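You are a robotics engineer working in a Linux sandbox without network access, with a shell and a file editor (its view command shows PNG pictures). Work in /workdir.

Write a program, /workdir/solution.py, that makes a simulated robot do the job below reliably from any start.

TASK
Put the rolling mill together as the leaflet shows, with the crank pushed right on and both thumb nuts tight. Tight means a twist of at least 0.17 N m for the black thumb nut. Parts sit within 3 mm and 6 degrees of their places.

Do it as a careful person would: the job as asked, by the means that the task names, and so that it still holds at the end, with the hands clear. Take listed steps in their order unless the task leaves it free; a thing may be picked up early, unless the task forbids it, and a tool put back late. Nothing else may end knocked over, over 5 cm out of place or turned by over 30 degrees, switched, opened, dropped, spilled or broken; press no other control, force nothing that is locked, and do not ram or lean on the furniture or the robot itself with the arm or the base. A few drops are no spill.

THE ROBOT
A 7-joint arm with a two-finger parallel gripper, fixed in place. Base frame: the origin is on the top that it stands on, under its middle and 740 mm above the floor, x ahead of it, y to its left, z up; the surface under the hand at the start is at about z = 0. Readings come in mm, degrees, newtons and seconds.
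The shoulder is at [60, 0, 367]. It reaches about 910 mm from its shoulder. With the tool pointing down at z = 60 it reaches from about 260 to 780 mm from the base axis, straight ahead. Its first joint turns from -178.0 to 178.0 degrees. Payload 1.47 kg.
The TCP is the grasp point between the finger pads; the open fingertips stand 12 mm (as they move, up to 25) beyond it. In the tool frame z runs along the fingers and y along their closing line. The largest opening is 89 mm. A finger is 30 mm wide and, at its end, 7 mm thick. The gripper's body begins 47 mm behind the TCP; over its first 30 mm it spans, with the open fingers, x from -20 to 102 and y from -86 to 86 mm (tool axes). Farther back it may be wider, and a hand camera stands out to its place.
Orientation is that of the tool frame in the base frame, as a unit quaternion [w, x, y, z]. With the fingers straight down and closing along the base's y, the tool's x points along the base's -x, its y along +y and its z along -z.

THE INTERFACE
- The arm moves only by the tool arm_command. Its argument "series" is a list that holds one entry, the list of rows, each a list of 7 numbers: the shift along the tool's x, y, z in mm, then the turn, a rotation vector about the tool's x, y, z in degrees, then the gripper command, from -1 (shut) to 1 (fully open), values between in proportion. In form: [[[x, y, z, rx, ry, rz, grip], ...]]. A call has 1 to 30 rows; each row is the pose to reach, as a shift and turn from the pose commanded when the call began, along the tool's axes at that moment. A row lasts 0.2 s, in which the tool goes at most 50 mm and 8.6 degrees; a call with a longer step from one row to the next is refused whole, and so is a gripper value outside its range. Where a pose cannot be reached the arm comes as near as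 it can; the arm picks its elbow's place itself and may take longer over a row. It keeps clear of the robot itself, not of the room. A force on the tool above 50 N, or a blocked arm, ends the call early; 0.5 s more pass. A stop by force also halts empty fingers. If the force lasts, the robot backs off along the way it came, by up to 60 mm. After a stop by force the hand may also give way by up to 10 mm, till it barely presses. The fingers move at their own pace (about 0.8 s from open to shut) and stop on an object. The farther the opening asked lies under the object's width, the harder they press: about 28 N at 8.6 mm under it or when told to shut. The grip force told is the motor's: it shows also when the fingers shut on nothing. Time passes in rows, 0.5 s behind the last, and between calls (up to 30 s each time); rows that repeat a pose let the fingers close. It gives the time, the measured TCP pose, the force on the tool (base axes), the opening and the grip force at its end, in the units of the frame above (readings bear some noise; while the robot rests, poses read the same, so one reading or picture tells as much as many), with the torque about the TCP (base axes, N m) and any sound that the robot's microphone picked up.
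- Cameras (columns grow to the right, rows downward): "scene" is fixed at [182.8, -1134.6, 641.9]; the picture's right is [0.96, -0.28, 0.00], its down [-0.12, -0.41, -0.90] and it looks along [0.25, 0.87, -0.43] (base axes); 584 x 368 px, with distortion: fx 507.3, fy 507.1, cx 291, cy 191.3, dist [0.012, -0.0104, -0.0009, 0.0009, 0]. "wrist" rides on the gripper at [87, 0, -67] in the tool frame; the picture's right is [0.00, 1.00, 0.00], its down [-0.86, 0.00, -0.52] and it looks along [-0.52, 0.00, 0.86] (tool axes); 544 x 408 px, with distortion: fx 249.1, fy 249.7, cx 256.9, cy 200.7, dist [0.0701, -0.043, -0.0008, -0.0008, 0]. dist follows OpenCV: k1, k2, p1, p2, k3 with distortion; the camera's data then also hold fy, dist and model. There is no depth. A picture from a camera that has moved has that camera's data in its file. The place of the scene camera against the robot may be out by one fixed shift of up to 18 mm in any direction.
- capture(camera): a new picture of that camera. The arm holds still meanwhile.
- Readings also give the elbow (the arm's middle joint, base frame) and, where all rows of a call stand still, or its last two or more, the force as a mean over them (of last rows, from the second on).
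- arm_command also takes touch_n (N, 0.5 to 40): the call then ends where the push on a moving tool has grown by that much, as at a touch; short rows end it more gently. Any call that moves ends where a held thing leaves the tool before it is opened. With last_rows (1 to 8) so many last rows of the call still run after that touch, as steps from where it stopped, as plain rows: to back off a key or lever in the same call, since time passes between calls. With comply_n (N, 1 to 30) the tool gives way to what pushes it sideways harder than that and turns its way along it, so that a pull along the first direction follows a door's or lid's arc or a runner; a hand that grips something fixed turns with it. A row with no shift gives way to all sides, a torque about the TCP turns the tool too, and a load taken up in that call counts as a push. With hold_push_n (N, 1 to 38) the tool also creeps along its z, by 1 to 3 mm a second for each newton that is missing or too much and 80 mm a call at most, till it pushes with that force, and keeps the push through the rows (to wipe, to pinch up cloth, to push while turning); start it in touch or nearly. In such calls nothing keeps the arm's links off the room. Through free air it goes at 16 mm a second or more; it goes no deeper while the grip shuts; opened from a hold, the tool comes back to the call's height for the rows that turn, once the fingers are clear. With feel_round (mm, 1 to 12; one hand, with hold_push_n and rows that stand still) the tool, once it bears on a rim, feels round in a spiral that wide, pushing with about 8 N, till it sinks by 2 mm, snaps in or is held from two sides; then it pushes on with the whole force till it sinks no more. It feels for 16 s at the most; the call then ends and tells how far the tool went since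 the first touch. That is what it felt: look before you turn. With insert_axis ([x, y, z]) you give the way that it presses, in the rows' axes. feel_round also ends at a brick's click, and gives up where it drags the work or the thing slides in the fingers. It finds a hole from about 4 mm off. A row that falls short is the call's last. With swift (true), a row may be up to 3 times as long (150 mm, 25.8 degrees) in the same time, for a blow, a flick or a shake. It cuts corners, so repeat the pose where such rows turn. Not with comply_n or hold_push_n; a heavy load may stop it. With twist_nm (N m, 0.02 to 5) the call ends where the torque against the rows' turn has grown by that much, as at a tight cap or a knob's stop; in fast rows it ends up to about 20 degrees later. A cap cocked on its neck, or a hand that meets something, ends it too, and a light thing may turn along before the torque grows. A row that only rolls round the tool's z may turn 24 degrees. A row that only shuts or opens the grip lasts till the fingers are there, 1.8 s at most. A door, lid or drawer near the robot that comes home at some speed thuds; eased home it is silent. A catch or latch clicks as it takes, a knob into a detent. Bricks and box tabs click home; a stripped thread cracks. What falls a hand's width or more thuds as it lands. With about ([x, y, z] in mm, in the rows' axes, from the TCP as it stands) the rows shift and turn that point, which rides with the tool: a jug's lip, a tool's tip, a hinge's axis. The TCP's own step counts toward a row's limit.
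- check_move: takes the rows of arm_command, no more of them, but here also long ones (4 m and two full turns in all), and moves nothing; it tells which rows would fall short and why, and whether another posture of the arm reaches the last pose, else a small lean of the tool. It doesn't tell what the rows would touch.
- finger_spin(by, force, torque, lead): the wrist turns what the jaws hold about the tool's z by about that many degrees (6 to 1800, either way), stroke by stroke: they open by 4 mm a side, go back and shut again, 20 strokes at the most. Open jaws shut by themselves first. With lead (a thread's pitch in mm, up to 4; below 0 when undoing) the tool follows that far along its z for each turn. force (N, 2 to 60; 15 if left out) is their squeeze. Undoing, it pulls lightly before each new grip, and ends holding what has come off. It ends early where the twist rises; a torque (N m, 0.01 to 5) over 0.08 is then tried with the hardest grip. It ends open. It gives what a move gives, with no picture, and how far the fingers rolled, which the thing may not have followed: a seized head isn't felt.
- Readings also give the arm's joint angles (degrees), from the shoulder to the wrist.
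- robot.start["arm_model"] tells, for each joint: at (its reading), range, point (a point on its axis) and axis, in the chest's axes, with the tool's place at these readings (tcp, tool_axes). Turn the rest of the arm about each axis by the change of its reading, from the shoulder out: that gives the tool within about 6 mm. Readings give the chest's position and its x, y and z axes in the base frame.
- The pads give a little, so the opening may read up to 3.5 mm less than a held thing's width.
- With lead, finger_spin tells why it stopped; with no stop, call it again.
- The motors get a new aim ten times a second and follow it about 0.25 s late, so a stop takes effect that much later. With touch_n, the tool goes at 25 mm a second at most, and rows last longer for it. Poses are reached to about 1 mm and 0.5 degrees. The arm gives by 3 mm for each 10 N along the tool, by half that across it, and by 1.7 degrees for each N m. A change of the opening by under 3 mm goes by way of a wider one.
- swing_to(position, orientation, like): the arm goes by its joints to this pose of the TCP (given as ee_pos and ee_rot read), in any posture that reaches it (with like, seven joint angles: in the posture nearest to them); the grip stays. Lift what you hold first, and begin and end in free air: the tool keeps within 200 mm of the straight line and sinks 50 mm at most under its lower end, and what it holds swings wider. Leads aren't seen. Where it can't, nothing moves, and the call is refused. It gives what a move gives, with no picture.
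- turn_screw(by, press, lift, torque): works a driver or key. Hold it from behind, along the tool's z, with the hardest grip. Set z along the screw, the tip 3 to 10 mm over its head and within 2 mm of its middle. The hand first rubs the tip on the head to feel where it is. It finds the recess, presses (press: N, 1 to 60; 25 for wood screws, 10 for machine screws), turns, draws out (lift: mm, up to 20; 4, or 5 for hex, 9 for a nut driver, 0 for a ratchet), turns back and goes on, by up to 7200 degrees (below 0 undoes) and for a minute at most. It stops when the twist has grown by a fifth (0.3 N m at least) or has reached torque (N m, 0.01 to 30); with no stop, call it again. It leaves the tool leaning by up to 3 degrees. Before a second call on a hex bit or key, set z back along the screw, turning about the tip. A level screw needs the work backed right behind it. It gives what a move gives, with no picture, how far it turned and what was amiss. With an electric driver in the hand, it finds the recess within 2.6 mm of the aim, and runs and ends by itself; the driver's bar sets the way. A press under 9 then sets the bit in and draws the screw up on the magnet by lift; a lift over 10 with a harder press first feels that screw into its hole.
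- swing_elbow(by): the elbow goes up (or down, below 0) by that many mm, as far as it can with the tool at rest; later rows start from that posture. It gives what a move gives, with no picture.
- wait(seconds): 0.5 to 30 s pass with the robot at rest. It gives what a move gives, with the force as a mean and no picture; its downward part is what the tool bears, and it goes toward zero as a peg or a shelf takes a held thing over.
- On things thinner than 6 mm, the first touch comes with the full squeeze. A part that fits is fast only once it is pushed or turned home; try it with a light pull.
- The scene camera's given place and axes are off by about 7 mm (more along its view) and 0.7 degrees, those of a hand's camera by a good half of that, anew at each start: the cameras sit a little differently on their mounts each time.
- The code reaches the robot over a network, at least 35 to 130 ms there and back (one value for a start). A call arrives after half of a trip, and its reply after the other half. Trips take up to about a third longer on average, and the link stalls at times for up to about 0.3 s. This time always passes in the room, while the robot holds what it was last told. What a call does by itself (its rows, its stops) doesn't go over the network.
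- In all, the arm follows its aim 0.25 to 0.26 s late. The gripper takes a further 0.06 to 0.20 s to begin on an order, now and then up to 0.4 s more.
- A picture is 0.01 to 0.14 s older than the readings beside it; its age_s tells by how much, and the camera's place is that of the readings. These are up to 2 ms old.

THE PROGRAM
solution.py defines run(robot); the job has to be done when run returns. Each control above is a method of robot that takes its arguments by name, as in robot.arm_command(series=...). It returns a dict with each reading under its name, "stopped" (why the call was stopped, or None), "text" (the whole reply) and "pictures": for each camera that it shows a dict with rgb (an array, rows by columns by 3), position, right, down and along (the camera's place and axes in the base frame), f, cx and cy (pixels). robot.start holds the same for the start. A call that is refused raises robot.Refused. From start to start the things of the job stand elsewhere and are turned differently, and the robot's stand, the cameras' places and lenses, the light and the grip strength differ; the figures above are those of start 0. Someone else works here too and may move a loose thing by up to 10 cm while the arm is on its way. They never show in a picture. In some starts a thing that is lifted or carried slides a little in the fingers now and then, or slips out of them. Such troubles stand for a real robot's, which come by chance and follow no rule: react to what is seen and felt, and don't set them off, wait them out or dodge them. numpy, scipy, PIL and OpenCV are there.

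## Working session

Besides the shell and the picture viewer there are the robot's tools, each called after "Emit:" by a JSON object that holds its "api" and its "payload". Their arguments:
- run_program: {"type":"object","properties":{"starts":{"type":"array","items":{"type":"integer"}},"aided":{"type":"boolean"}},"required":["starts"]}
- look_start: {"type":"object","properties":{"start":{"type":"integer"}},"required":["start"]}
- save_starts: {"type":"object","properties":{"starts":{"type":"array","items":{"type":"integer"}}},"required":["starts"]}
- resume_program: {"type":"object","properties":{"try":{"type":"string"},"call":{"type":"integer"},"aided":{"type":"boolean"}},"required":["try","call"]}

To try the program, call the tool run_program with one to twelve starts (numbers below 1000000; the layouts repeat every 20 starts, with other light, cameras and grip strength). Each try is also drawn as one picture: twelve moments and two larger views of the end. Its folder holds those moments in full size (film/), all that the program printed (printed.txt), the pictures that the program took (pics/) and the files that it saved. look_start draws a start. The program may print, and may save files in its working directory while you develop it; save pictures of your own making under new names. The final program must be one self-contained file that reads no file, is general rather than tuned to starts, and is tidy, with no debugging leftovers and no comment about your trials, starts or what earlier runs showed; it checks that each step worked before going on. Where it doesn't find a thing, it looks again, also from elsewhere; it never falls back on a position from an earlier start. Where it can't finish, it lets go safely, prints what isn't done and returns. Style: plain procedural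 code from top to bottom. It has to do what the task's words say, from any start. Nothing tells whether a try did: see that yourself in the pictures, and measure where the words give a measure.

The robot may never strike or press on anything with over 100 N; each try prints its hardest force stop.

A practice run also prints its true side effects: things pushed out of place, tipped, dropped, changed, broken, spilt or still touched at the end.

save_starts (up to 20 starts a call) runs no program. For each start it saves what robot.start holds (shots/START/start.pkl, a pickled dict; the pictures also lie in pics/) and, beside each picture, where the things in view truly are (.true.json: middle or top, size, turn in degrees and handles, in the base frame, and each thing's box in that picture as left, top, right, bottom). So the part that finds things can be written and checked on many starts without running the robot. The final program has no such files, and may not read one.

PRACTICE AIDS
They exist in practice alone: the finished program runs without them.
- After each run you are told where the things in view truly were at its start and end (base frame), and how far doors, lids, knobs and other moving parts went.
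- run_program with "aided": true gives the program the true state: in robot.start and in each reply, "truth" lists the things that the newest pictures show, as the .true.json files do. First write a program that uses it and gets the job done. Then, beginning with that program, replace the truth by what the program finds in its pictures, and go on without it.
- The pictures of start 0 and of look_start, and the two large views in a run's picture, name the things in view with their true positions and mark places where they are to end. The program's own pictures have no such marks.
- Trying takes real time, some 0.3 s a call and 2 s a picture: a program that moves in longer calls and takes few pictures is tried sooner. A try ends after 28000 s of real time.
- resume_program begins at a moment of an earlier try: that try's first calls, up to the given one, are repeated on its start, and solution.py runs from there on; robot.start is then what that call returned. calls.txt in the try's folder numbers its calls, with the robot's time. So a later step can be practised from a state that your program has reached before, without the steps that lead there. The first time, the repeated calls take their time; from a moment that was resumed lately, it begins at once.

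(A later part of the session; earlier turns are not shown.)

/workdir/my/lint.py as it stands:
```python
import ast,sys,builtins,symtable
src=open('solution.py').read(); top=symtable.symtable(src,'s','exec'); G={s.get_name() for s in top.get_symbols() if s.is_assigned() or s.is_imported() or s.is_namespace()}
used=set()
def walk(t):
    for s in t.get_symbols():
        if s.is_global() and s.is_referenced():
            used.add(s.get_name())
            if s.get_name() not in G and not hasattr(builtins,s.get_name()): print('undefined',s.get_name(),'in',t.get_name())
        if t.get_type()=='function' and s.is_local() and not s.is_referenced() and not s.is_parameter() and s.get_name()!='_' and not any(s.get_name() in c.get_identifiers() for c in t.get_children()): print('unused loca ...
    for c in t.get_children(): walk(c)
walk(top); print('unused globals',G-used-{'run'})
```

```bash
cd /workdir && cat src/g_plan.py src/h_work.py
```

```text
# ------------------------------------------------------------------ grasps

# Where a part can be pinched: middle, closing line, width, and how much less it is liked.
HOLDS = {
    "frame": [((40 * a, 32 * b, z), X, 16, z / 60) for a in BOTH for b in BOTH for z in (85, 110)],
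    "bearing": [((0, 0, 22), X, 24, 0), ((0, 0, 12), X, 24, 1), ((0, 0, 16), Y, 34, 2)] + [((6 * a, 0, 21), Y, 34, 2.5) for a in BOTH],
    "pressure block": [((0, 0, 7), X, 24, 0), ((0, 0, 7), Y, 34, 2), ((0, 0, 6), Z, 12, 3)],
    "long roller": [((-4, 0, 0), Y, 30, 0)],
    "grooved roller": [((-7, 0, 0), Y, 30, 0)],
    "guard": [((-1, 0, 87), Y, 44, 0), ((-1, 0, 98), Y, 44, 0.7), ((0, 0, 90), X, 19, 2), ((0, 0, 14), Y, 44, 3)],
    "plate": [((0, 0, 6), Y, 36, 0), ((40, 35, 6), X, 22, 6), ((40, -35, 6), X, 22, 6)]
    + [((0, 0, 17), carry(turn(Z * a), X), 8, 2) for a in range(0, 180, 30)],
    "nut": [((0, 0, 10.5), Y, 25, 0), ((0, 0, 8), Y, 25, 1.5), ((0, 0, 7.5), Z, 15, 3)],
    "gear": [((0, 0, 6.5), Y, 48, 0)],
    "handle": [((0, 0, 30), Y, 15, 0), ((0, 0, 46), X, 56, 2)] + [((0, 0, 6.5), carry(turn(Z * a), X), 33, 2) for a in range(0, 180, 30)],
    "crank": [((0, 0, 0), X, 25, 2), ((22, 0, -39.7), Z, 14, 3)] + [((3, 0, 0), carry(turn(X * a), Y), 22, 0) for a in range(-36, 37, 18)],
}
# Where that middle lies on the pads: how far from their end, how far aside, and how much less it is liked.
PAD_SPOTS = [(11, 0, 0), (7, 0, 0.4), (4, 0, 1)] + [(deep, aside * a, cost) for a in BOTH for deep, aside, cost in
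                                                     ((6, 6, 0.9), (3, 7, 1.7), (4.5, 10, 1.9), (3, 12, 3.4))]
ROUND = {"long roller": X, "grooved roller": X, "nut": Z, "gear": Z}


def make_choice(kind, tools, widths, costs, rough=False):
    """A choice of grasps: the tool's poses in a part's own axes, the widths held and the costs; only those where the hand fits round it."""
    tools, widths, costs = np.array(tools), np.array(widths), np.array(costs, float)
    fits = np.isfinite(costs)
    for width in set(widths):
        fits[widths == width] &= distances(hand_model(width + 3), tools[widths == width], MODELS[kind], np.eye(4), 3) > 0.5
    return dict(tools=tools[fits], widths=widths[fits], costs=costs[fits], rough=rough)


@functools.cache
def grasps(kind):
    tools, widths, costs = [], [], []
    for (middle, closing, width, cost), side, (deep, aside, more) in itertools.product(HOLDS[kind], BOTH, PAD_SPOTS):
        square = shift(*middle)
        ahead = X if closing[2] else -Z
        square[:3, :3] = np.transpose([np.cross(closing * side, ahead), closing * side, ahead])
        for angle in np.arange(0, 360, 10):
            tools.append(square @ turn(Y * angle) @ shift(aside, 0, deep - fingertip(width)))
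            widths.append(width)
            costs.append(cost + more)
    return make_choice(kind, tools, widths, costs)


def one_grasp(tool, width):
    return dict(tools=tool[None], widths=np.array([width]), costs=np.zeros(1), rough=False)


def rough_grasps(part):
    """Grasps that pinch a part from any side as it lies, for when none of its faces can be met squarely."""
    skin, middles = carry(part["pose"], MODELS[part["kind"]]["skin"]), {hold[0] for hold in HOLDS[part["kind"]]}
    tools, widths, costs = [], [], []
    for middle, yaw, lean in itertools.product(middles, range(0, 360, 15), range(-60, 61, 15)):
        square = shift(*carry(part["pose"], middle)) @ turn(Z * yaw) @ turn(Y * (180 + lean))
        for deep, aside, cost in PAD_SPOTS:
            points = carry(inverse(square), skin) - (aside, 0, deep)
            points = points[(np.abs(points[:, 0]) < 15) & (np.abs(points[:, 2] + 19) < 19)]
            low, high = (points[:, 1].min(), points[:, 1].max()) if len(points) else (0, 0)
            if 8 < high - low < 70:
                skew = angle_between(points[points[:, 1] > high - 1.5].mean(0) - points[points[:, 1] < low + 1.5].mean(0), Y)
                tools.append(inverse(part["pose"]) @ square @ shift(aside, (low + high) / 2, deep - fingertip(high - low)))
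                widths.append(round(high - low))
                costs.append(cost + (skew / 12) ** 2 if skew < 40 else np.inf)
    return make_choice(part["kind"], tools, widths, costs, rough=True)


def like_poses(kind, pose):
    """The poses in which a part looks and works the same."""
    step = 10 if "roller" in kind else MODELS[kind]["period"] or 10
    return [pose @ turn(ROUND.get(kind, Z) * angle) for angle in range(0, 360, step)]


def holds_at(kind, poses, way, others, choice=None, fall=0):
    """The table of a choice of grasps (rows) on a part at any of the poses (columns), with a first guess at their costs.
    The way lists the shifts that take the part clear of its place. Fall is how far above it the part may be let go."""
    choice = choice or grasps(kind)
    given = len(choice["tools"]) == 1
    tools = np.array(poses)[None] @ choice["tools"][:, None]
    along, places = tools[..., :3, 2], tools[..., :3, 3]
    lean = np.degrees(np.arccos(np.clip(-along[..., 2], -1, 1)))
    wrist = places - 247 * along - now["shoulder"]
    axial = np.sum(wrist * along, -1)
    stretch = np.hypot(axial, np.linalg.norm(wrist - axial[..., None] * along, axis=-1) - 76)
    facing = np.arctan2(tools[..., 1, 0] + tools[..., 0, 1], tools[..., 0, 0] - tools[..., 1, 1])
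    twist = np.abs((np.degrees(np.arctan2(wrist[..., 1], wrist[..., 0]) - facing) + 180) % 360 - 180)
    x, y, z, height = np.moveaxis(tools[..., 2, :], -1, 0)
    widths = choice["widths"][:, None]
    clear = height - [min(8, carry(pose, MODELS[kind]["corners"])[:, 2].min()) for pose in poses]
    clear += np.min([fingertip(widths) * z - 15 * abs(x) - (widths / 2 + 7) * abs(y), 103 * x - 56 * z - 3, -56 * x - 68 * z - 3], 0)
    rise = np.clip(2.5 - clear, 0, fall)
    tools[..., 2, 3] += rise
    costs = (lean / 30) ** 2 + (twist / 160) ** 4 + (np.maximum(stretch - 600, 0) / 35) ** 2 + (np.maximum(280 - stretch, 0) / 50) ** 2
    costs += rise / 3 + shunned(tools) + 4 * np.maximum(stretch - 644, 0)
    costs[(lean > 66) | (twist > 167) | (stretch > 649) | (clear + rise < 1.2)] = np.inf
    return dict(kind=kind, poses=poses, way=way, others=others, choice=choice, tools=tools, guesses=costs,
                costs=costs.copy(), sifted=np.isinf(costs) | given, slack=1.5 * given, tried={})


def cramped(least):
    return np.where(least < 1.2, np.inf, np.maximum(0, 6 - least) ** 2 / 8)


def sift_holds(table, elsewhere):
    """Add to the guessed costs of the most promising entries how cramped the shut hand is."""
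    rows, columns = np.nonzero(~table["sifted"])
    best = np.argpartition(table["costs"][rows, columns] + elsewhere[rows], min(150, len(rows) - 1))[:151]
    widths = table["choice"]["widths"][rows[best]]
    for width in set(widths):
        entries = rows[best[widths == width]], columns[best[widths == width]]
        table["costs"][entries] += cramped(room(table["tools"][entries], None, width, table["others"], most=6))
        table["sifted"][entries] = True


def try_hold(table, row, column):
    """Check one entry of such a table for reach and room all the way in and out, and put its true cost in."""
    kind, tool = table["kind"], table["tools"][row, column]
    grip, width = inverse(table["choice"]["tools"][row]), table["choice"]["widths"][row]
    part = dict(kind=kind, pose=tool @ grip)
    drawn = [shift(*step) @ tool for step in [(0, 0, 0), *table["way"]]]
    backs = [tool @ shift(z=-back) for back in (0, 10, 25, 50, STAND_OFF)]
    joints, reached = postures(drawn + backs)
    openings = np.minimum(width + np.array([18, 11, 6]), FULL_OPENING)
    rooms = np.zeros(len(openings))
    if reached.all():
        rooms += [room(backs, joints[len(drawn):], opening, table["others"] + [part], most=10).min() for opening in openings]
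    best = np.argmax(rooms + 0.05 * openings)
    least = min(rooms[best], room(drawn, joints[:len(drawn)], width, table["others"], most=10).min())
    table["costs"][row, column] = table["guesses"][row, column] + cramped(least + table["slack"])
    if np.isinf(table["costs"][row, column]):
        table["costs"] += 0.4 * (np.einsum("rcij,ij->rc", table["tools"][..., :3, :3], tool[:3, :3]) > 2.98)
    table["tried"][row, column] = dict(pose=part["pose"], grip=grip, width=width, rough=table["choice"]["rough"],
                                       column=column, opening=openings[best], way=table["way"],
                                       clear_posture=joints[len(drawn) - 1], back_posture=joints[-1])


def choose_grasp(*tables):
    """The best grasp that works in all the tables: its entry in each of them, or None."""
    for _ in range(400):
        least = [tables[0]["choice"]["costs"]] + [table["costs"].min(1) for table in tables]
        totals = sum(least)
        if not np.isfinite(totals).any():
            break
        row = int(totals.argmin())
        entries = [(table, row, int(table["costs"][row].argmin())) for table in tables]
        unsifted = [k for k, (table, row, column) in enumerate(entries) if not table["sifted"][row, column]]
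        untried = [entry for entry in entries if entry[1:] not in entry[0]["tried"]]
        if unsifted:
            k = unsifted[-1]
            sift_holds(tables[k], sum(least[:k + 1] + least[k + 2:]))
        elif untried:
            try_hold(*untried[-1])
        else:
            return [dict(table["tried"][row, column], cost=totals[row]) for table, row, column in entries]


# ---------------------------------------------------------------- handling

LIFT = [Z * 20, Z * 60]
TOP_HEAVY = ("guard", "crank")


def besides(part):
    return [thing for thing in things if thing is not part]


def screens_for(part):
    held = [dict(kind=now["held"]["kind"], pose=now["tool"] @ now["held"]["grip"])] if now["held"] else []
    return [t for t in besides(part) if t["kind"] != "roller tray" or "roller" in part["kind"]] + held


def feel_toward(goal, outward, marks, force, beyond=5):
    """Move along a line to just beyond the goal, slowly at the marked distances from it, till the tool
    meets something. How far short of the goal it ends."""
    places, place = [], (now["aim"] - goal)[:3, 3] @ outward
    while place > -beyond:
        ahead = [mark + 2.5 for mark in marks if mark - 3 < place] or [place]
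        place = max(place - 45, min(place - 1.7, max(ahead)), -beyond)
        places.append(shift(*outward * place) @ goal)
    free = follow(places, touch_n=force)
    short = (now["tool"] - goal)[:3, 3] @ outward
    if not free:
        now["aim"] = shift(*outward * short) @ goal
    return short


def set_fingers(opening):
    follow([now["aim"]], opening)


def rested(kind, pose):
    """The pose put flat on what lies under it, if it nearly is; else None."""
    model = MODELS[kind]
    middle = carry(pose, model["middle"])
    for rest in model["rests"]:
        up = pose[:3, :3] @ rest[2, :3]
        if kind in ROUND:
            along, rise = pose[:3, :3] @ ROUND[kind], rest[2, :3] @ ROUND[kind]
            up = rise * along + np.sqrt(max(0, 1 - rise ** 2)) * unit(Z - along[2] * along)
        flat = shift(*middle) @ turn(unit(np.cross(up, Z)) * angle_between(up, Z)) @ shift(*-middle) @ pose
        drops = floors_for(kind, middle) - carry(flat, model["corners"])[:, 2].min()
        flat = shift(z=min(drops, key=abs)) @ flat
        if np.abs(carry(flat, model["corners"]) - carry(pose, model["corners"]))[:, 2].max() < 2.4 and up[2] > 0:
            return flat


def adopt(kind, place, views, reach, closely, hints):
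    """Take the likeliest part of a kind that the views show near a place into the known things, with any others plainly seen there."""
    near = [t for t in loose_things() if np.abs(centre_of(t) - place).max() < reach and best_views(views, centre_of(t), 1, besides(t))]
    stale = [t for t in near if not t["sure"] or agreement(t["kind"], t["pose"], views, besides(t)) < 0.25]
    for thing in stale:
        things[:] = besides(thing)
    found = find_parts(views, [other for other in WANTED if other == kind or lacking(other)], place, reach, closely, hints)
    log("  look", closely, kind, place.round(), [(t["kind"][:4] * (t["kind"] != kind), round(float(t["merit"]), 2), centre_of(t).round().tolist(), round(angle_between(t["pose"][:3, 2], Z))) for t in found[:3]])  #dev
    part = max((t for t in found if t["kind"] == kind and t["merit"] > 0.35), default=None,
               key=lambda part: part["merit"] - np.linalg.norm((centre_of(part) - place)[:2]) / 700)
    things.extend(t for t in found if t is part or t["merit"] > 0.6 and np.linalg.norm((centre_of(t) - centre_of(known("frame")))[:2]) > 90)
    things.extend(dict(t, sure=False) for t in stale if lacking(t["kind"]) and not overlap(t, loose_things()))
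    log("   stale", [(t["kind"], centre_of(t).round().tolist()) for t in stale]) if stale else 0  #dev
    return part


def examine(part):
    """Look from two sides at where a part was thought to be, and put what is found there in its stead."""
    kind, place = part["kind"], centre_of(part)
    part["looks"] = part.get("looks", 0) + 1
    if part["looks"] > 3:
        things[:] = besides(part)
    views = views_of(place, 2, 150 + 1.2 * MODELS[kind]["radius"], 70)
    things[:] = besides(part)
    note("examine", views[0]); note("examine2", views[1])  #dev
    new = adopt(kind, place, views, 120, 3, [part["pose"]])
    if new:
        new.update(handled=part.get("handled"), examined=True, sure=np.linalg.norm(centre_of(new) - place) < (45 if new["merit"] > 0.5 else 15))
    else:
        doubts.append(dict(part))
    return new


def hunt(kind, place, hints=()):
    """Look from all sides round a place for a part that was dropped or moved there."""
    place = np.r_[place[:2], 25]
    views = views_of(place, 4, 290, 85)
    for view in views: note("hunt", view)  #dev
    part = adopt(kind, place, views, 240, 6, hints)
    if part:
        part["handled"] = True
    return part


def confirm(part, picture):
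    """Sharpen a part's pose with a new picture from near by."""
    kind, screens = part["kind"], screens_for(part)
    flat = rested(kind, part["pose"])
    pose = refine(kind, part["pose"] if flat is None else flat, [picture], ON_TABLE, (5, 3, 2, 1.5, 1), screens)
    distance = differ(pose, part["pose"])[0]
    if flat is None:
        pose = refine(kind, pose, [picture] + part["views"], LOOSE, (2, 1.5, 1, 1), screens)
    merit = agreement(kind, pose, [picture], screens, 0.4)
    log(f"  confirm flat={flat is not None} merit {merit:.2f} moved {distance:.1f} {np.round(differ(pose, part['pose']), 1)} tilt {angle_between(pose[:3, 2], Z):.0f}")  #dev
    if merit < max(0.3, (0.42 if part.get("examined") else 0.47) - mistrust(part)) or distance > 5:
        if merit > 0.2:
            doubts.append(dict(part))
        raise Trouble("it doesn't lie as it seemed to")
    part["pose"] = pose


def fit_in_hand(picture, pose, play):
    """How well, and in which pose, the held part fits a picture."""
    MODELS["fingers"] = make_model(finger_solids(now["gap"] + 1)[::2], spacing=9)
    kind, tool = now["held"]["kind"], now["tool"]
    views, screens = [dict(picture, free=np.ones_like(picture["free"]))], [dict(kind="fingers", pose=tool)]
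    pose = refine(kind, pose, views, np.array(play), (4, 2.5, 1.5, 1, 1), screens, axes=tool[:3, :3], most=400)
    return agreement(kind, pose, views, screens, 0.3), pose


def measure_grip(picture):
    """Read from a picture how the part sits between the fingers, where it may have slid down or turned. True if that is clear."""
    part, pads = now["held"], now["tool"] @ shift(z=fingertip(now["gap"]) - 8)
    before = now["tool"] @ part["grip"]
    fits = [fit_in_hand(picture, shift(z=-drop) @ before, (0.15, 1, 0, 0, 0.2, 0)) for drop in range(11 if part["tries"] < np.inf else 25)]
    drop = np.argmax([merit - (0.04 + 0.006 * k) * (k > 0) for k, (merit, _) in enumerate(fits)])
    merit, pose = fits[drop]
    log(f"  grip {merit:.2f} drop {drop}", np.round([f[0] for f in fits], 2) if drop else "", "SLID" * int(drop > 0))  #dev
    turns = [pads @ turn(Y * angle * a) @ inverse(pads) for angle in (4, 11, 20, 30, 42, 55, 70) for a in BOTH]
    better, turned = max((fit_in_hand(picture, change @ before, (3, 1, 3, 0, 8, 0)) for change in turns), key=lambda fit: fit[0])
    if better > merit + 0.12 and differ(turned, pose)[1] > 2.5:
        log(f"  TURNED {better:.2f} {differ(turned, pose)[1]:.0f}")  #dev
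        part.update(grip=inverse(now["tool"]) @ turned, tries=np.inf)
        raise Trouble("it has turned in the fingers")
    part["grip"] = inverse(now["tool"]) @ pose
    return merit > min(0.33, 0.8 * part["merit"])


def reach_for(part, hold):
    """Bring the open fingers round a part, after a last look at it. The tool's pose for the grasp."""
    like = inverse(part["pose"]) @ hold["pose"]
    travel(hold["pose"] @ inverse(hold["grip"]) @ shift(z=-STAND_OFF), hold["back_posture"], hold["opening"])
    part["sure"], now["retreat"] = False, [now["aim"]]
    picture = snap()
    note("before", picture)  #dev
    confirm(part, picture)
    tool = part["pose"] @ like @ inverse(hold["grip"])
    straight(tool @ shift(z=-24), pace=22)
    if feel_toward(tool, -tool[:3, 2], [], 6, 0) > 3:
        balk(tool, "the fingers met something")
    return tool


def pick(part, hold):
    """Grasp a part and lift it clear."""
    tool = reach_for(part, hold)
    set_fingers(0)
    log(f"  grasp off {(inverse(tool) @ now['tool'])[:3, 3].round(1)} gap {now['gap']} of {hold['width']} force {now['force']}")  #dev
    if now["gap"] < 4 or not hold["rough"] and not -4.5 < now["gap"] - hold["width"] < 2.5:
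        set_fingers(hold["opening"])
        doubts.append(dict(part))
        balk(tool, "the grasp missed")
    picture = snap()
    miss = (inverse(now["tool"]) @ tool)[:3, 3]
    things[:] = besides(part)
    part.update(grip=shift(miss[0], 0, miss[2]) @ hold["grip"], gap=now["gap"], width=hold["width"], handled=True, views=[],
                tries=np.inf if hold["rough"] else 0)
    now.update(held=part, retreat=[shift(*step) @ tool for step in hold["way"]])
    note("closed", picture)  #dev
    merit, pose = fit_in_hand(picture, now["tool"] @ part["grip"], (1, 1.5, 0, 0, 0.3, 0))
    log(f"  closed {merit:.2f} {((carry(pose, MODELS[part['kind']]['middle']) - carry(now['tool'] @ part['grip'], MODELS[part['kind']]['middle'])) @ now['tool'][:3, :3]).round(1)} {differ(pose, now['tool'] @ part['grip'])[1]:.1f}")  #dev
    part.update(grip=inverse(now["tool"]) @ pose, merit=merit)
    draw_back()


def draw_back():
    """Leave a tight place by the way that was noted on coming in."""
    through(now["retreat"], 20)
    now["retreat"] = []


def let_go(hold):
    """Open the fingers and draw them back."""
    part = now["held"]
    part["pose"] = now["tool"] @ part["grip"]
    things.append(part)
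    now.update(held=None, retreat=[now["aim"] @ shift(z=-back) for back in (10, 22, 40, STAND_OFF)])
    set_fingers(hold["opening"])
    draw_back()


def present_grasp():
    return one_grasp(inverse(now["held"]["grip"]), now["held"]["width"])


def put_down(poses=()):
    """Set the held part down in one of the poses, or else wherever it can rest."""
    part = now["held"]
    rests = MODELS[part["kind"]]["rests"] + [now["tool"] @ part["grip"]]
    holds = poses and choose_grasp(set_downs(part, poses, present_grasp()))
    holds = holds or choose_grasp(set_downs(part, resting_poses(part, rests), present_grasp()))
    if not holds:
        raise Trouble("no place to put it down")
    travel(shift(*LIFT[-1]) @ holds[0]["pose"] @ inverse(part["grip"]), holds[0]["clear_posture"])
    picture = snap()
    note("aside", picture)  #dev
    if not measure_grip(picture):
        part["tries"] = np.inf
    tool, now["retreat"] = holds[0]["pose"] @ inverse(part["grip"]), [now["aim"]]
    straight(shift(z=25) @ tool, pace=25)
    short = feel_toward(tool, Z, [10, 5, 0], 4, 8)
    log(f"  put down short {short:.1f} {bool(now['stopped'])} force {now['force']} tilt {angle_between(holds[0]['pose'][:3, 2], Z):.0f}")  #dev
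    let_go(holds[0])
    flat = rested(part["kind"], part["pose"])
    part.update(sure=flat is not None and flat[2, 2] > 0.99 and part["tries"] == 0 and part["kind"] not in TOP_HEAVY, merit=1, examined=False)


def free_spots(part, count):
    """Level places on the table or a tray, in easy reach and far from all other things."""
    trays = [t for t in things if "tray" in t["kind"]]
    outline_points = np.vstack([carry(t["pose"], MODELS[t["kind"]]["corners"]) for t in trays + [known("frame")]])
    hull = ConvexHull(outline_points[:, :2]).equations
    spots = np.array([upright_tool(now["ahead"] + azimuth, radius, 4, 0)[:3, 3]
                      for azimuth in range(-90, 91, 3) for radius in range(300, 601, 20)])
    on_tray = np.max([inside(t, spots) for t in trays], 0) > 0
    rim = np.min([np.abs((np.abs(carry(inverse(t["pose"]), spots)[:, :2]) - MODELS[t["kind"]]["half"][:2]).max(1)) for t in trays], 0)
    rim = np.where(on_tray, rim, np.minimum(rim, -(spots[:, :2] @ hull[:, :2].T + hull[:, 2]).max(1)))
    clear = np.full(len(spots), 130.0)
    for thing in besides(part):
        skin = carry(thing["pose"], MODELS[thing["kind"]]["skin"])
        skin = skin[skin[:, 2] > 9]
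        if len(skin):
            clear = np.minimum(clear, np.where(inside(thing, spots + 10 * Z) > 0, 0, KDTree(skin[:, :2]).query(spots[:, :2])[0]))
    merits = np.minimum(clear, rim - MODELS[part["kind"]]["half"][:2].max() + 95) - np.abs(np.linalg.norm((spots - now["shoulder"])[:, :2], axis=1) - 430) / 5
    merits[rim < 25] = -np.inf
    chosen = []
    for _ in range(count):
        best = merits.argmax()
        chosen.append(np.r_[spots[best, :2], 8 * on_tray[best]])
        merits[np.linalg.norm(spots - spots[best], axis=1) < 70] = -np.inf
    return chosen


def resting_poses(part, attitudes):
    """Poses of a part on free spots, in each of the attitudes and turned every way."""
    model = MODELS[part["kind"]]
    return [shift(*spot) @ turn(Z * yaw) @ shift(*-carry(rest, model["middle"])[:2], -carry(rest, model["corners"])[:, 2].min()) @ rest
            for spot in free_spots(part, 2) for rest in attitudes for yaw in range(0, 360, 30)]


def set_downs(part, poses, choice=None):
    """The table of grasps for setting a part down in one of the poses; upright is liked best."""
    table = holds_at(part["kind"], poses, LIFT, besides(part), choice, fall=0 if part["kind"] in TOP_HEAVY else 12)
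    for name in ("costs", "guesses"):
        table[name] += [angle_between(pose[:3, 2], Z) / 3 for pose in poses]
    return table
```

```bash
cd /workdir && cat my/final.py && python3 my/final.py solution.py && wc solution.py && python3 my/lint.py | grep -v "unused local"; grep -n "#" solution.py; python3 -c "import ast;ast.parse(open('solution.py').read())"; cat my/layouts.txt | head -40
```

```text
"""build the final file: final.py out"""
import re,sys
out=[]
for f in open('/workdir/my/pieces').read().split():
    for l in open('/workdir/'+f):
        if l.rstrip().endswith('#dev'): continue
        out.append(re.sub(r'#final ','',l))
s=re.sub(r'\n{4,}','\n\n\n',''.join(out))
open(sys.argv[1],'w').write(s); compile(s,'s','exec'); print(len(s.splitlines()),'lines')
1967 lines
 1967 12725 99151 solution.py
unused globals {'yaw_of'}
17:# ---------------------------------------------------------------- geometry
65:# ------------------------------------------------------------------ solids
185:# ------------------------------------------------------------------- parts
294:# ---------------------------------------------------------------- pictures
372:# ---------------------------------------------------------------- matching
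572:# ----------------------------------------------------------------- finding
810:# --------------------------------------------------------------------- arm
1062:# ----------------------------------------------------------------- looking
1117:# ------------------------------------------------------------------ grasps
1119:# Where a part can be pinched: middle, closing line, width, and how much less it is liked.
1134:# Where that middle lies on the pads: how far from their end, how far aside, and how much less it is liked.
1274:# ---------------------------------------------------------------- handling
1519:# --------------------------------------------------------------- the steps
1832:# The wrist is wound back beforehand, so that its strokes of half a turn stay clear of its stop.
runs/033_start100
runs/030_start61
runs/036_start62
runs/033_start83
runs/030_start64
runs/033_start65
runs/036_start66
runs/033_start67
runs/030_start68
runs/036_start89
runs/036_start70
runs/029_start51
runs/036_start92
runs/036_start93
runs/033_start114
runs/036_start95
runs/033_start76
runs/029_start58
runs/030_start59
```

```bash
cd /workdir && sed -n 65,184p solution.py && sed -n 294,571p solution.py
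```

```text
# ------------------------------------------------------------------ solids

def loft(rings):
    """A convex solid through parallel rings of corners: its faces and edges."""
    rings = np.array(rings, float)
    n = rings.shape[1]
    middle = rings.mean((0, 1))
    following = np.roll(rings, -1, 1)
    sides = unit(np.cross(following[1:] - rings[:-1], rings[1:] - following[:-1]))
    sides *= np.sign(np.sum(sides * (rings[:-1] - middle), -1, keepdims=True))
    cap = unit(np.cross(rings[0, 1] - rings[0, 0], rings[0, 2] - rings[0, 1]))
    cap *= np.sign(cap @ (rings[-1, 0] - middle))
    bands = np.concatenate([np.tile(-cap, (1, n, 1)), sides, np.tile(cap, (1, n, 1))])
    normals = np.vstack([-cap, cap, sides.reshape(-1, 3)])
    anchors = np.vstack([rings[0, 0], rings[-1, 0], rings[:-1].reshape(-1, 3)])
    around = np.stack([rings, following, bands[:-1], bands[1:]], 2).reshape(-1, 4, 3)
    along = np.stack([rings[:-1], rings[1:], sides, np.roll(sides, 1, 1)], 2).reshape(-1, 4, 3)
    return dict(corners=rings.reshape(-1, 3), normals=normals, offsets=np.sum(normals * anchors, 1),
                low=rings.min((0, 1)), high=rings.max((0, 1)), edges=np.vstack([around, along]),
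                smooth=np.r_[np.zeros(len(around), bool), np.full(len(along), n > 8)])


def oblong(x0, x1, y0, y1, z):
    return [(x0, y0, z), (x1, y0, z), (x1, y1, z), (x0, y1, z)]


def box(x0, x1, y0, y1, z0, z1):
    return loft([oblong(x0, x1, y0, y1, z0), oblong(x0, x1, y0, y1, z1)])


def rod(axis, u, v, profile, n=24):
    """A turned solid along x or z through (u, v); the profile lists (place, radius)."""
    a = np.arange(n) * 2 * np.pi / n
    rings = [np.c_[u + r * np.cos(a), v + r * np.sin(a), np.full(n, h)] for h, r in profile]
    return loft([ring if axis == "z" else ring[:, [2, 0, 1]] for ring in rings])


def cog(teeth, root, tip):
    """A gear wheel, 10 high: a disc, and a bar for each pair of opposite teeth."""
    pitch = 360 / teeth
    tooth = [(root, -0.4), (tip, -0.13), (tip, 0.13), (root, 0.4)]
    bars = [[[carry(turn(Z * (side + pitch * (k + 0.35 + aside))), (r, 0, z)) for side in (0, 180) for r, aside in tooth]
             for z in (0, 10)] for k in range(teeth // 2)]
    return [rod("z", 0, 0, [(0, root), (10, root)])] + [loft(bar) for bar in bars]


def depth_in(solids, points):
    """How deep points lie in a set of solids; below zero, about how far outside."""
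    return np.max([np.min(s["offsets"] - points @ s["normals"].T, -1) for s in solids], 0)


def hidden(solids, points, eye):
    """Which points have one of the solids between them and the eye."""
    rays = eye - points
    near = 0.4 / np.linalg.norm(rays, axis=1)
    behind = np.zeros(len(points), bool)
    for s in solids:
        room = s["offsets"] - 0.02 - points @ s["normals"].T
        rate = rays @ s["normals"].T
        meet = room / np.where(rate == 0, 1e-9, rate)
        enter = np.maximum(np.where(rate < 0, meet, 0).max(1), near)
        behind |= enter < np.where(rate >= 0, meet, 1).min(1)
    return behind


def make_model(solids, holes=(), shown=None, spacing=1.5, paint=None, painted=1, period=360, falls=()):
    """Solids with points along their open edges, or along those of finer solids that are shown in their stead.
    Holes give only the rim at their far end."""
    shown = shown or solids
    rims = [h["edges"][len(h["corners"]) // 2:len(h["corners"])] for h in holes]
    edges = np.vstack([s["edges"] for s in shown] + rims)
    smooth = np.concatenate([s["smooth"] for s in shown] + [np.zeros(len(r), bool) for r in rims])
    counts = np.maximum(1, np.round(np.linalg.norm(edges[:, 1] - edges[:, 0], axis=1) / spacing)).astype(int)
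    index = np.repeat(np.arange(len(edges)), counts)
    share = np.concatenate([(np.arange(c) + 0.5) / c for c in counts])
    start, end, left, right = edges[index].transpose(1, 0, 2)
    points = start + (end - start) * share[:, None]
    tangents = unit(end - start)
    is_rim = index >= len(edges) - sum(map(len, rims))
    left = np.where(is_rim[:, None], right, left)
    around = [points + 0.1 * (np.cos(a) * left + np.sin(a) * np.cross(tangents, left))
              for a in (np.arange(16) + 0.5) * np.pi / 8]
    filled = sum(depth_in(shown, ring) > 0 for ring in around)
    keep = is_rim | np.where(smooth[index], filled <= 8, (filled != 8) & (filled < 15))
    corners = np.vstack([s["corners"] for s in solids])
    middle = (corners.min(0) + corners.max(0)) / 2
    skin = np.vstack([corners, points[keep & (depth_in(solids, points) > -0.1)]])
    skin = skin[np.sort(np.unique(np.round(skin / (2.5 * spacing)), axis=0, return_index=True)[1])]
    core = np.vstack([(s["corners"] + s["corners"].mean(0)) / 2 for s in solids[:painted]])
    return dict(solids=solids, shown=shown, points=points[keep], tangents=tangents[keep], left=left[keep], right=right[keep],
                smooth=smooth[index][keep], corners=corners, skin=skin, middle=middle, half=corners.max(0) - middle,
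                radius=np.linalg.norm(corners - middle, axis=1).max(), sights={}, core=core,
                paint=paint, period=period, rests=[np.eye(4), *falls])


def edges_in_sight(model, eye):
    """Indices of the edge points that are seen from an eye."""
    rays = eye - model["points"]
    left, right = np.sum(model["left"] * rays, 1) > 0, np.sum(model["right"] * rays, 1) > 0
    facing = np.flatnonzero(np.where(model["smooth"], left != right, left | right))
    return facing[~hidden(model["shown"], model["points"][facing], eye)]


def distances(model, poses, other, pose, most=25.0):
    """About how far a model at each of the poses stays from another model; below zero where they meet."""
    least = np.full(len(poses), most)
    relative = inverse(pose) @ poses
    apart = np.abs(relative[:, :3, :3] @ model["middle"] + relative[:, :3, 3] - other["middle"]) - other["half"]
    close = np.flatnonzero(np.linalg.norm(np.maximum(apart, 0), axis=1) < model["radius"] + most)
    for part in np.array_split(close, len(close) // 40 + 1):
        for a, b, at in ((model, other, relative[part]), (other, model, inverse(relative[part]))):
            points = a["skin"] @ at[:, :3, :3].transpose(0, 2, 1) + at[:, None, :3, 3]
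            for solid in b["solids"]:
                within = (points > solid["low"] - most) & (points < solid["high"] + most)
                i, j = np.nonzero(within[..., 0] & within[..., 1] & within[..., 2])
                if len(i):
                    np.minimum.at(least, part[i], -depth_in([solid], points[i, j]))
    return least


# ---------------------------------------------------------------- pictures

now = {"mount": np.eye(4), "white": np.ones(3), "bias": np.zeros(3), "ahead": 0}


def make_picture(raw, gap):
    """A picture of the hand camera, with a mask of what the fingers leave free."""
    told = shift(*raw["position"])
    told[:3, :3] = Rotation.from_matrix(np.transpose([raw["right"], raw["down"], raw["along"]])).as_matrix()
    picture = dict(rgb=raw["rgb"], told=told, focus=np.array([raw["f"], raw.get("fy", raw["f"])]),
                   centre=np.array([raw["cx"], raw["cy"]]), dist=np.array(raw.get("dist", np.zeros(5))))
    covered = np.zeros(raw["rgb"].shape[:2], np.uint8)
    for solid in finger_solids(gap) + PALM[:1]:
        seen = carry(inverse(LENS_ON_TOOL @ now["mount"]), solid["corners"])
        pixels = seen[:, :2] / np.maximum(seen[:, 2:], 8) * picture["focus"] + picture["centre"]
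        cv2.fillConvexPoly(covered, cv2.convexHull(pixels.astype(np.int32)), 1)
    covered[int(picture["centre"][1] + 0.7 * picture["focus"][1]):] = 1
    picture["free"] = cv2.erode(1 - cv2.dilate(covered, np.ones((25, 25))), np.ones((7, 7)), borderValue=0)
    return picture


def eye_of(picture):
    return (picture["told"] @ now["mount"])[:3, 3]


def project(picture, points, mount=None):
    """Pixels of points; those out of the lens's field get a pixel far outside."""
    seen = carry(inverse(picture["told"] @ (now["mount"] if mount is None else mount)), points)
    depth = np.maximum(seen[..., 2], 1e-3)
    x, y = seen[..., 0] / depth, seen[..., 1] / depth
    k1, k2, p1, p2, k3 = picture["dist"]
    r = x * x + y * y
    scale = 1 + r * (k1 + r * (k2 + r * k3)) + 2 * (p1 * y + p2 * x)
    pixels = np.stack([x * scale + p2 * r, y * scale + p1 * r], -1) * picture["focus"] + picture["centre"]
    return np.where(r[..., None] < 2.3, pixels, -1e4)


def sample(image, pixels, how=cv2.INTER_LINEAR):
    """An image's values at an array of pixels; zero outside it."""
    grid = pixels.astype(np.float32).reshape(-1, pixels.shape[-2], 2)
    return cv2.remap(image, grid, None, how).reshape(pixels.shape[:-1] + image.shape[2:])


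def in_view(picture, pixels):
    return sample(picture["free"], pixels, cv2.INTER_NEAREST) > 0


def white_of(pictures):
    """The colour in which the camera shows the arm's white base."""
    spots = np.array([now["shoulder"] + (0, y, z) for y in (-10, 0, 10) for z in range(-230, -140, 10)])
    colours = np.vstack([sample(p["rgb"] * p["free"][..., None], project(p, spots)) for p in pictures]).astype(float)
    colours = colours[(colours.min(1) > 100) & (colours.max(1) < 250) & (colours.min(1) > 0.7 * colours.max(1))]
    return np.median(colours / colours[:, 1:2], 0) if len(colours) else np.ones(3)


PAINTS = ("plain", "blue", "yellow", "red", "bronze", "dark")


def paints(picture):
    """For each pixel, from 0 to 255, how well it matches each paint."""
    def above(value, low, high):
        return np.clip((value - low) / (high - low), 0, 1)

    if "paints" not in picture:
        rgb = cv2.GaussianBlur(picture["rgb"], (0, 0), 0.7).astype(np.float32) / now["white"].astype(np.float32) + 6
        r, g, b = cv2.split(rgb)
        warm, ruddy, golden = (r - b) / (r + b), (r - g) / (r + g), (g - b) / (g + b)
        light = rgb.max(2)
        around = cv2.resize(cv2.medianBlur(picture["rgb"][::4, ::4], 21), light.shape[::-1]) / now["white"] + 6
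        on_wood = above((around[..., 0] - around[..., 2]) / (around[..., 0] + around[..., 2]) - warm, 0.1, 0.17)
        layers = [above(warm, 0.17, 0.11), above(warm, -0.1, -0.18),
                  above(golden, 0.2, 0.3) * above(ruddy - 0.2 * golden, 0.12, 0.06) * above(light, 50, 80),
                  above(ruddy, 0.27, 0.37) * above(golden, 0.18, 0.1), above(warm, 0.36, 0.48) * above(ruddy, 0.08, 0.13) * above(golden, 0.12, 0.2),
                  np.maximum(above(light / around.max(2), 0.85, 0.6), 0.8 * on_wood) * above(warm, 0.16, 0.08) * above(warm, -0.24, -0.16)]
        picture["paints"] = (255 * np.dstack(layers)).astype(np.uint8)
    return picture["paints"]


# ---------------------------------------------------------------- matching

things = [dict(kind="stand", pose=np.eye(4))]


def shades(picture):
    if "shades" not in picture:
        picture["shades"] = cv2.GaussianBlur((picture["rgb"] / np.float32(255)) ** np.float32(0.8), (0, 0), 0.6)
    return picture["shades"]


def grain(picture):
    """The direction of the edge at each pixel, as a complex number of twice its angle; near 0 where there is none."""
    if "grain" not in picture:
        slope = (cv2.Sobel(shades(picture), -1, 1, 0) + 1j * cv2.Sobel(shades(picture), -1, 0, 1)) / 8
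        field = (slope ** 2).sum(2) / ((np.abs(slope) ** 2).sum(2) + 0.03 ** 2)
        picture["grain"] = (field * picture["free"]).astype(np.complex64)
    return picture["grain"]


def centre_of(thing):
    return carry(thing["pose"], MODELS[thing["kind"]]["middle"])


def screened(points, eye, screens):
    """Which points are hidden from an eye by other things."""
    behind = np.zeros(len(points), bool)
    for thing in screens:
        model, back = MODELS[thing["kind"]], inverse(thing["pose"])
        rays, to_thing = unit(points - eye), centre_of(thing) - eye
        near = np.flatnonzero(to_thing @ to_thing - (rays @ to_thing) ** 2 < model["radius"] ** 2)
        if len(near):
            behind[near] |= hidden(model["solids"], carry(back, points[near]), carry(back, eye))
    return behind


def outline(model, pose, picture, most, screens=()):
    """Some of the model's edge points that a picture shows, their pixels, and the way across each edge."""
    eye = eye_of(picture)
    local = carry(inverse(pose), eye) - model["middle"]
    span = np.linalg.norm(local)
    key = (*np.round(local / span * 12).tolist(), round(np.log(span) * 4))
    if key not in model["sights"]:
        model["sights"][key] = edges_in_sight(model, local + model["middle"]).astype(np.int16)
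    seen = model["sights"][key]
    seen = seen[np.linspace(0, len(seen) - 1, min(most, len(seen))).astype(int)]
    points = carry(pose, model["points"][seen])
    pixels, ahead = project(picture, np.stack([points, points + model["tangents"][seen] @ pose[:3, :3].T]))
    keep = in_view(picture, pixels) & ~screened(points, eye, screens) & (np.abs(ahead - pixels).max(1) * span > 60)
    return model["points"][seen[keep]], pixels[keep], unit(ahead - pixels)[keep, ::-1] * (1, -1), keep.mean()


def nearest_edges(picture, pixels, across, spread):
    """How far along each given direction the nearest clear edge lies, and how clear it is."""
    steps = np.arange(-2 * spread - 2, 2 * spread + 2.01, 0.5)
    line = pixels[:, None] + steps[:, None] * across[:, None]
    before, profile, after = [sample(shades(picture), line + k * across[:, None, ::-1] * (1, -1), cv2.INTER_CUBIC)
                              for k in (-1, 0, 1)]
    profile = (before + profile + after) / 3
    slope = np.linalg.norm(profile[:, 2:] - profile[:, :-2], axis=2)
    slope *= slope > 0.6 * np.linalg.norm(after - before, axis=2)[:, 1:-1]
    a, b, c = slope[:, :-2], slope[:, 1:-1], slope[:, 2:]
    merit = ((b >= a) & (b > c)) * np.minimum(b, 0.15) * np.exp(-0.5 * (steps[2:-2] / spread) ** 2)
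    best = merit.argmax(1)
    a, b, c, merit = (v[np.arange(len(pixels)), best] for v in (a, b, c, merit))
    offset = steps[2:-2][best] + 0.25 * (a - c) / np.minimum(a - 2 * b + c, -1e-9)
    return offset * (merit > 0), np.clip((b - 0.015) / 0.05, 0, 1) * (merit > 0)


LOOSE = np.array([20, 20, 20, 15, 15, 15.0])
ON_TABLE = np.array([20, 20, 0, 0, 0, 15.0])


def refine(kind, pose, pictures, play=LOOSE, spreads=(2.5, 1.5, 1, 1), screens=(), calibrate=False, most=300, axes=np.eye(3)):
    """Draw a model's edges onto those of the pictures. Play is how far the pose may give, along and
    about the axes; with calibrate the camera's seat on the hand gives too."""
    model = MODELS[kind]
    play = np.r_[play, np.array([8, 8, 8, 1, 1, 1.0]) * calibrate]
    free, gone = np.flatnonzero(play), np.zeros(12)

    def changed(step):
        middle = carry(pose, model["middle"])
        return (shift(*(middle + axes @ step[:3])) @ turn(axes @ step[3:6]) @ shift(*-middle) @ pose,
                now["mount"] @ shift(*step[6:9]) @ turn(step[9:]))

    for spread in spreads:
        trials = [changed(0.1 * np.eye(12)[k]) for k in free]
        rates, offsets, weights = [np.zeros((0, len(free)))], [[]], [[]]
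        for picture in pictures:
            points, pixels, across, _ = outline(model, pose, picture, most, screens)
            if len(points) > 5:
                offset, clear = nearest_edges(picture, pixels, across, spread)
                moved = np.array([project(picture, carry(p, points), m) for p, m in trials])
                rates.append(10 * np.sum((moved - pixels) * across, 2).T)
                offsets.append(offset)
                weights.append(clear)
        rates, offsets, weights = np.vstack(rates), np.concatenate(offsets), np.concatenate(weights)
        step, pull = np.zeros(12), 4 / play[free] ** 2
        for k in range(6):
            trust = weights / (1 + ((offsets - rates @ step[free]) / (spread * max(0.5, 1.1 - 0.2 * k))) ** 2)
            step[free] = np.linalg.solve(rates.T @ (rates * trust[:, None]) + np.diag(pull + 0.05),
                                         rates.T @ (trust * offsets) - pull * gone[free])
        pose, now["mount"] = changed(step)
        gone += step
    return pose


def agreement(kind, pose, pictures, screens=(), least=0.6):
    """The share of a model's edges that the pictures bear out, from 0 to 1; less if they show under a least part of it."""
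    found, total = 0, 0
    for picture in pictures:
        points, pixels, across, share = outline(MODELS[kind], pose, picture, 300, screens)
        if len(points) > 5:
            offset, clear = nearest_edges(picture, pixels, across, 1)
            found += share * np.mean(clear * np.exp(-0.5 * (offset / 0.8) ** 2))
            total += share
    return found / max(total, least)


def proof(kind, pose, pictures, screens, bar=0.35):
    """How much of the pictures a model explains: each patch along its edges counts once, by how far its match lies above a bar."""
    model, total = MODELS[kind], 0
    for picture in pictures:
        points, pixels, across, _ = outline(model, pose, picture, 1500, screens)
        if len(points) > 5:
            offset, clear = nearest_edges(picture, pixels, across, 1)
            match = clear * np.exp(-0.5 * offset ** 2)
            size = max(2, 2 * picture["focus"][0] / np.linalg.norm(eye_of(picture) - carry(pose, model["middle"])))
            patches, order = np.round((pixels + across * (offset * (match > 0.3))[:, None]) / size), np.argsort(-match)
            total += size * np.sum(match[order][np.unique(patches[order], axis=0, return_index=True)[1]] - bar)
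    return total


def yellow_within(kind, pose, pictures):
    """By how many pixels the yellow ones outnumber the others within a model's silhouette."""
    total = 0
    for picture in pictures:
        mask = np.zeros_like(picture["free"])
        for solid in MODELS[kind]["solids"]:
            corners = np.round(16 * project(picture, carry(pose, solid["corners"]))).astype(np.int32)
            cv2.fillConvexPoly(mask, cv2.convexHull(corners), 1, shift=4)
        layers = paints(picture)[mask & picture["free"] > 0][:, [PAINTS.index("yellow"), PAINTS.index("bronze")]]
        total += np.sum(np.minimum(layers.sum(1) / 255, 1) - 0.5)
    return total


def search(kind, place, pictures, rests, floors, reach, pitch):
    """The best pose for each way to lie, among all turns and shifts that bring the model's paint near a place."""
    model = MODELS[kind]
    spot, grid = model["core"].mean(0), np.arange(-reach, reach + 0.1, pitch)
    arm = np.linalg.norm((model["corners"] - spot)[:, :2], axis=1).max()
    blurs = [max(0.1, 0.4 * pitch * p["focus"][0] / np.linalg.norm(eye_of(p) - place) - 0.5) for p in pictures]
    fields = [cv2.GaussianBlur(np.dstack([grain(p).real, grain(p).imag]), (0, 0), blur).view(np.complex64)[..., 0]
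              for p, blur in zip(pictures, blurs)]
    results = []
    for rest in rests:
        rest = shift(z=-carry(rest, model["corners"])[:, 2].min()) @ rest
        misses = np.abs(floors + carry(rest, spot)[2] - place[2])
        feet = floors[misses < misses.min() + 25]
        shifts = np.array(list(itertools.product(grid, grid, feet - feet[0])))
        rest = shift(*-carry(rest, spot)[:2], feet[0]) @ rest
        period = model["period"] if abs(rest[2, 2]) > 0.999 else 360
        yaws = np.linspace(0, period, int(np.radians(period) * max(arm, 25) / pitch / 1.6) + 1, endpoint=False)
        poses = [shift(*place[:2]) @ turn(Z * yaw) @ rest for yaw in yaws]
        scores = np.zeros((len(poses), len(shifts)), np.float32)
        for picture, field in zip(pictures, fields):
            middle = carry(poses[0], spot)
            moves = np.round(project(picture, middle + shifts) - project(picture, middle)).astype(int) @ (1, field.shape[1])
            for k, pose in enumerate(poses):
                _, pixels, across, share = outline(model, pose, picture, 70)
                if len(pixels):
                    cells = np.round(pixels).astype(int) @ (1, field.shape[1])
                    wanted = ((across @ (1, -1j)) ** 2).astype(np.complex64)
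                    scores[k] += (field.take(moves[:, None] + cells, mode="clip") @ wanted).real * share / len(cells)
        k, j = np.unravel_index(scores.argmax(), scores.shape)
        results.append((scores[k, j] / len(pictures), shift(*shifts[j]) @ poses[k]))
    return sorted(results, key=lambda result: -result[0])


def best_views(pictures, point, count, screens=()):
    """The nearest pictures in which a point is in plain view."""
    around = point + np.array([(0, 0, 0), (15, 0, 0), (-15, 0, 0), (0, 15, 0), (0, -15, 0)])
    clear = [p for p in pictures if np.mean(in_view(p, project(p, around)) & ~screened(around, eye_of(p), screens)) > 0.7]
    return sorted(clear, key=lambda p: np.linalg.norm(eye_of(p) - point))[:count]


def vote(pictures, middle, reach, height, pitch, screens=()):
    """A level grid of points and, for each paint, how well all the pictures that see a point agree on it."""
    steps = np.arange(-reach, reach + 0.1, pitch)
    grid = np.stack(np.meshgrid(middle[0] + steps, middle[1] + steps, height, indexing="ij"), -1)[:, :, 0]
    total, count = np.zeros(grid.shape[:2] + (len(PAINTS),)), np.zeros(grid.shape[:2])
    for picture in pictures:
        pixels = project(picture, grid)
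        seen = in_view(picture, pixels)
        seen[seen] = ~screened(grid[seen], eye_of(picture), screens)
        total += sample(paints(picture), pixels, cv2.INTER_NEAREST) * seen[..., None] / 255
        count += seen
    return grid, total / np.maximum(count, min(len(pictures), 2.5))[..., None]
```

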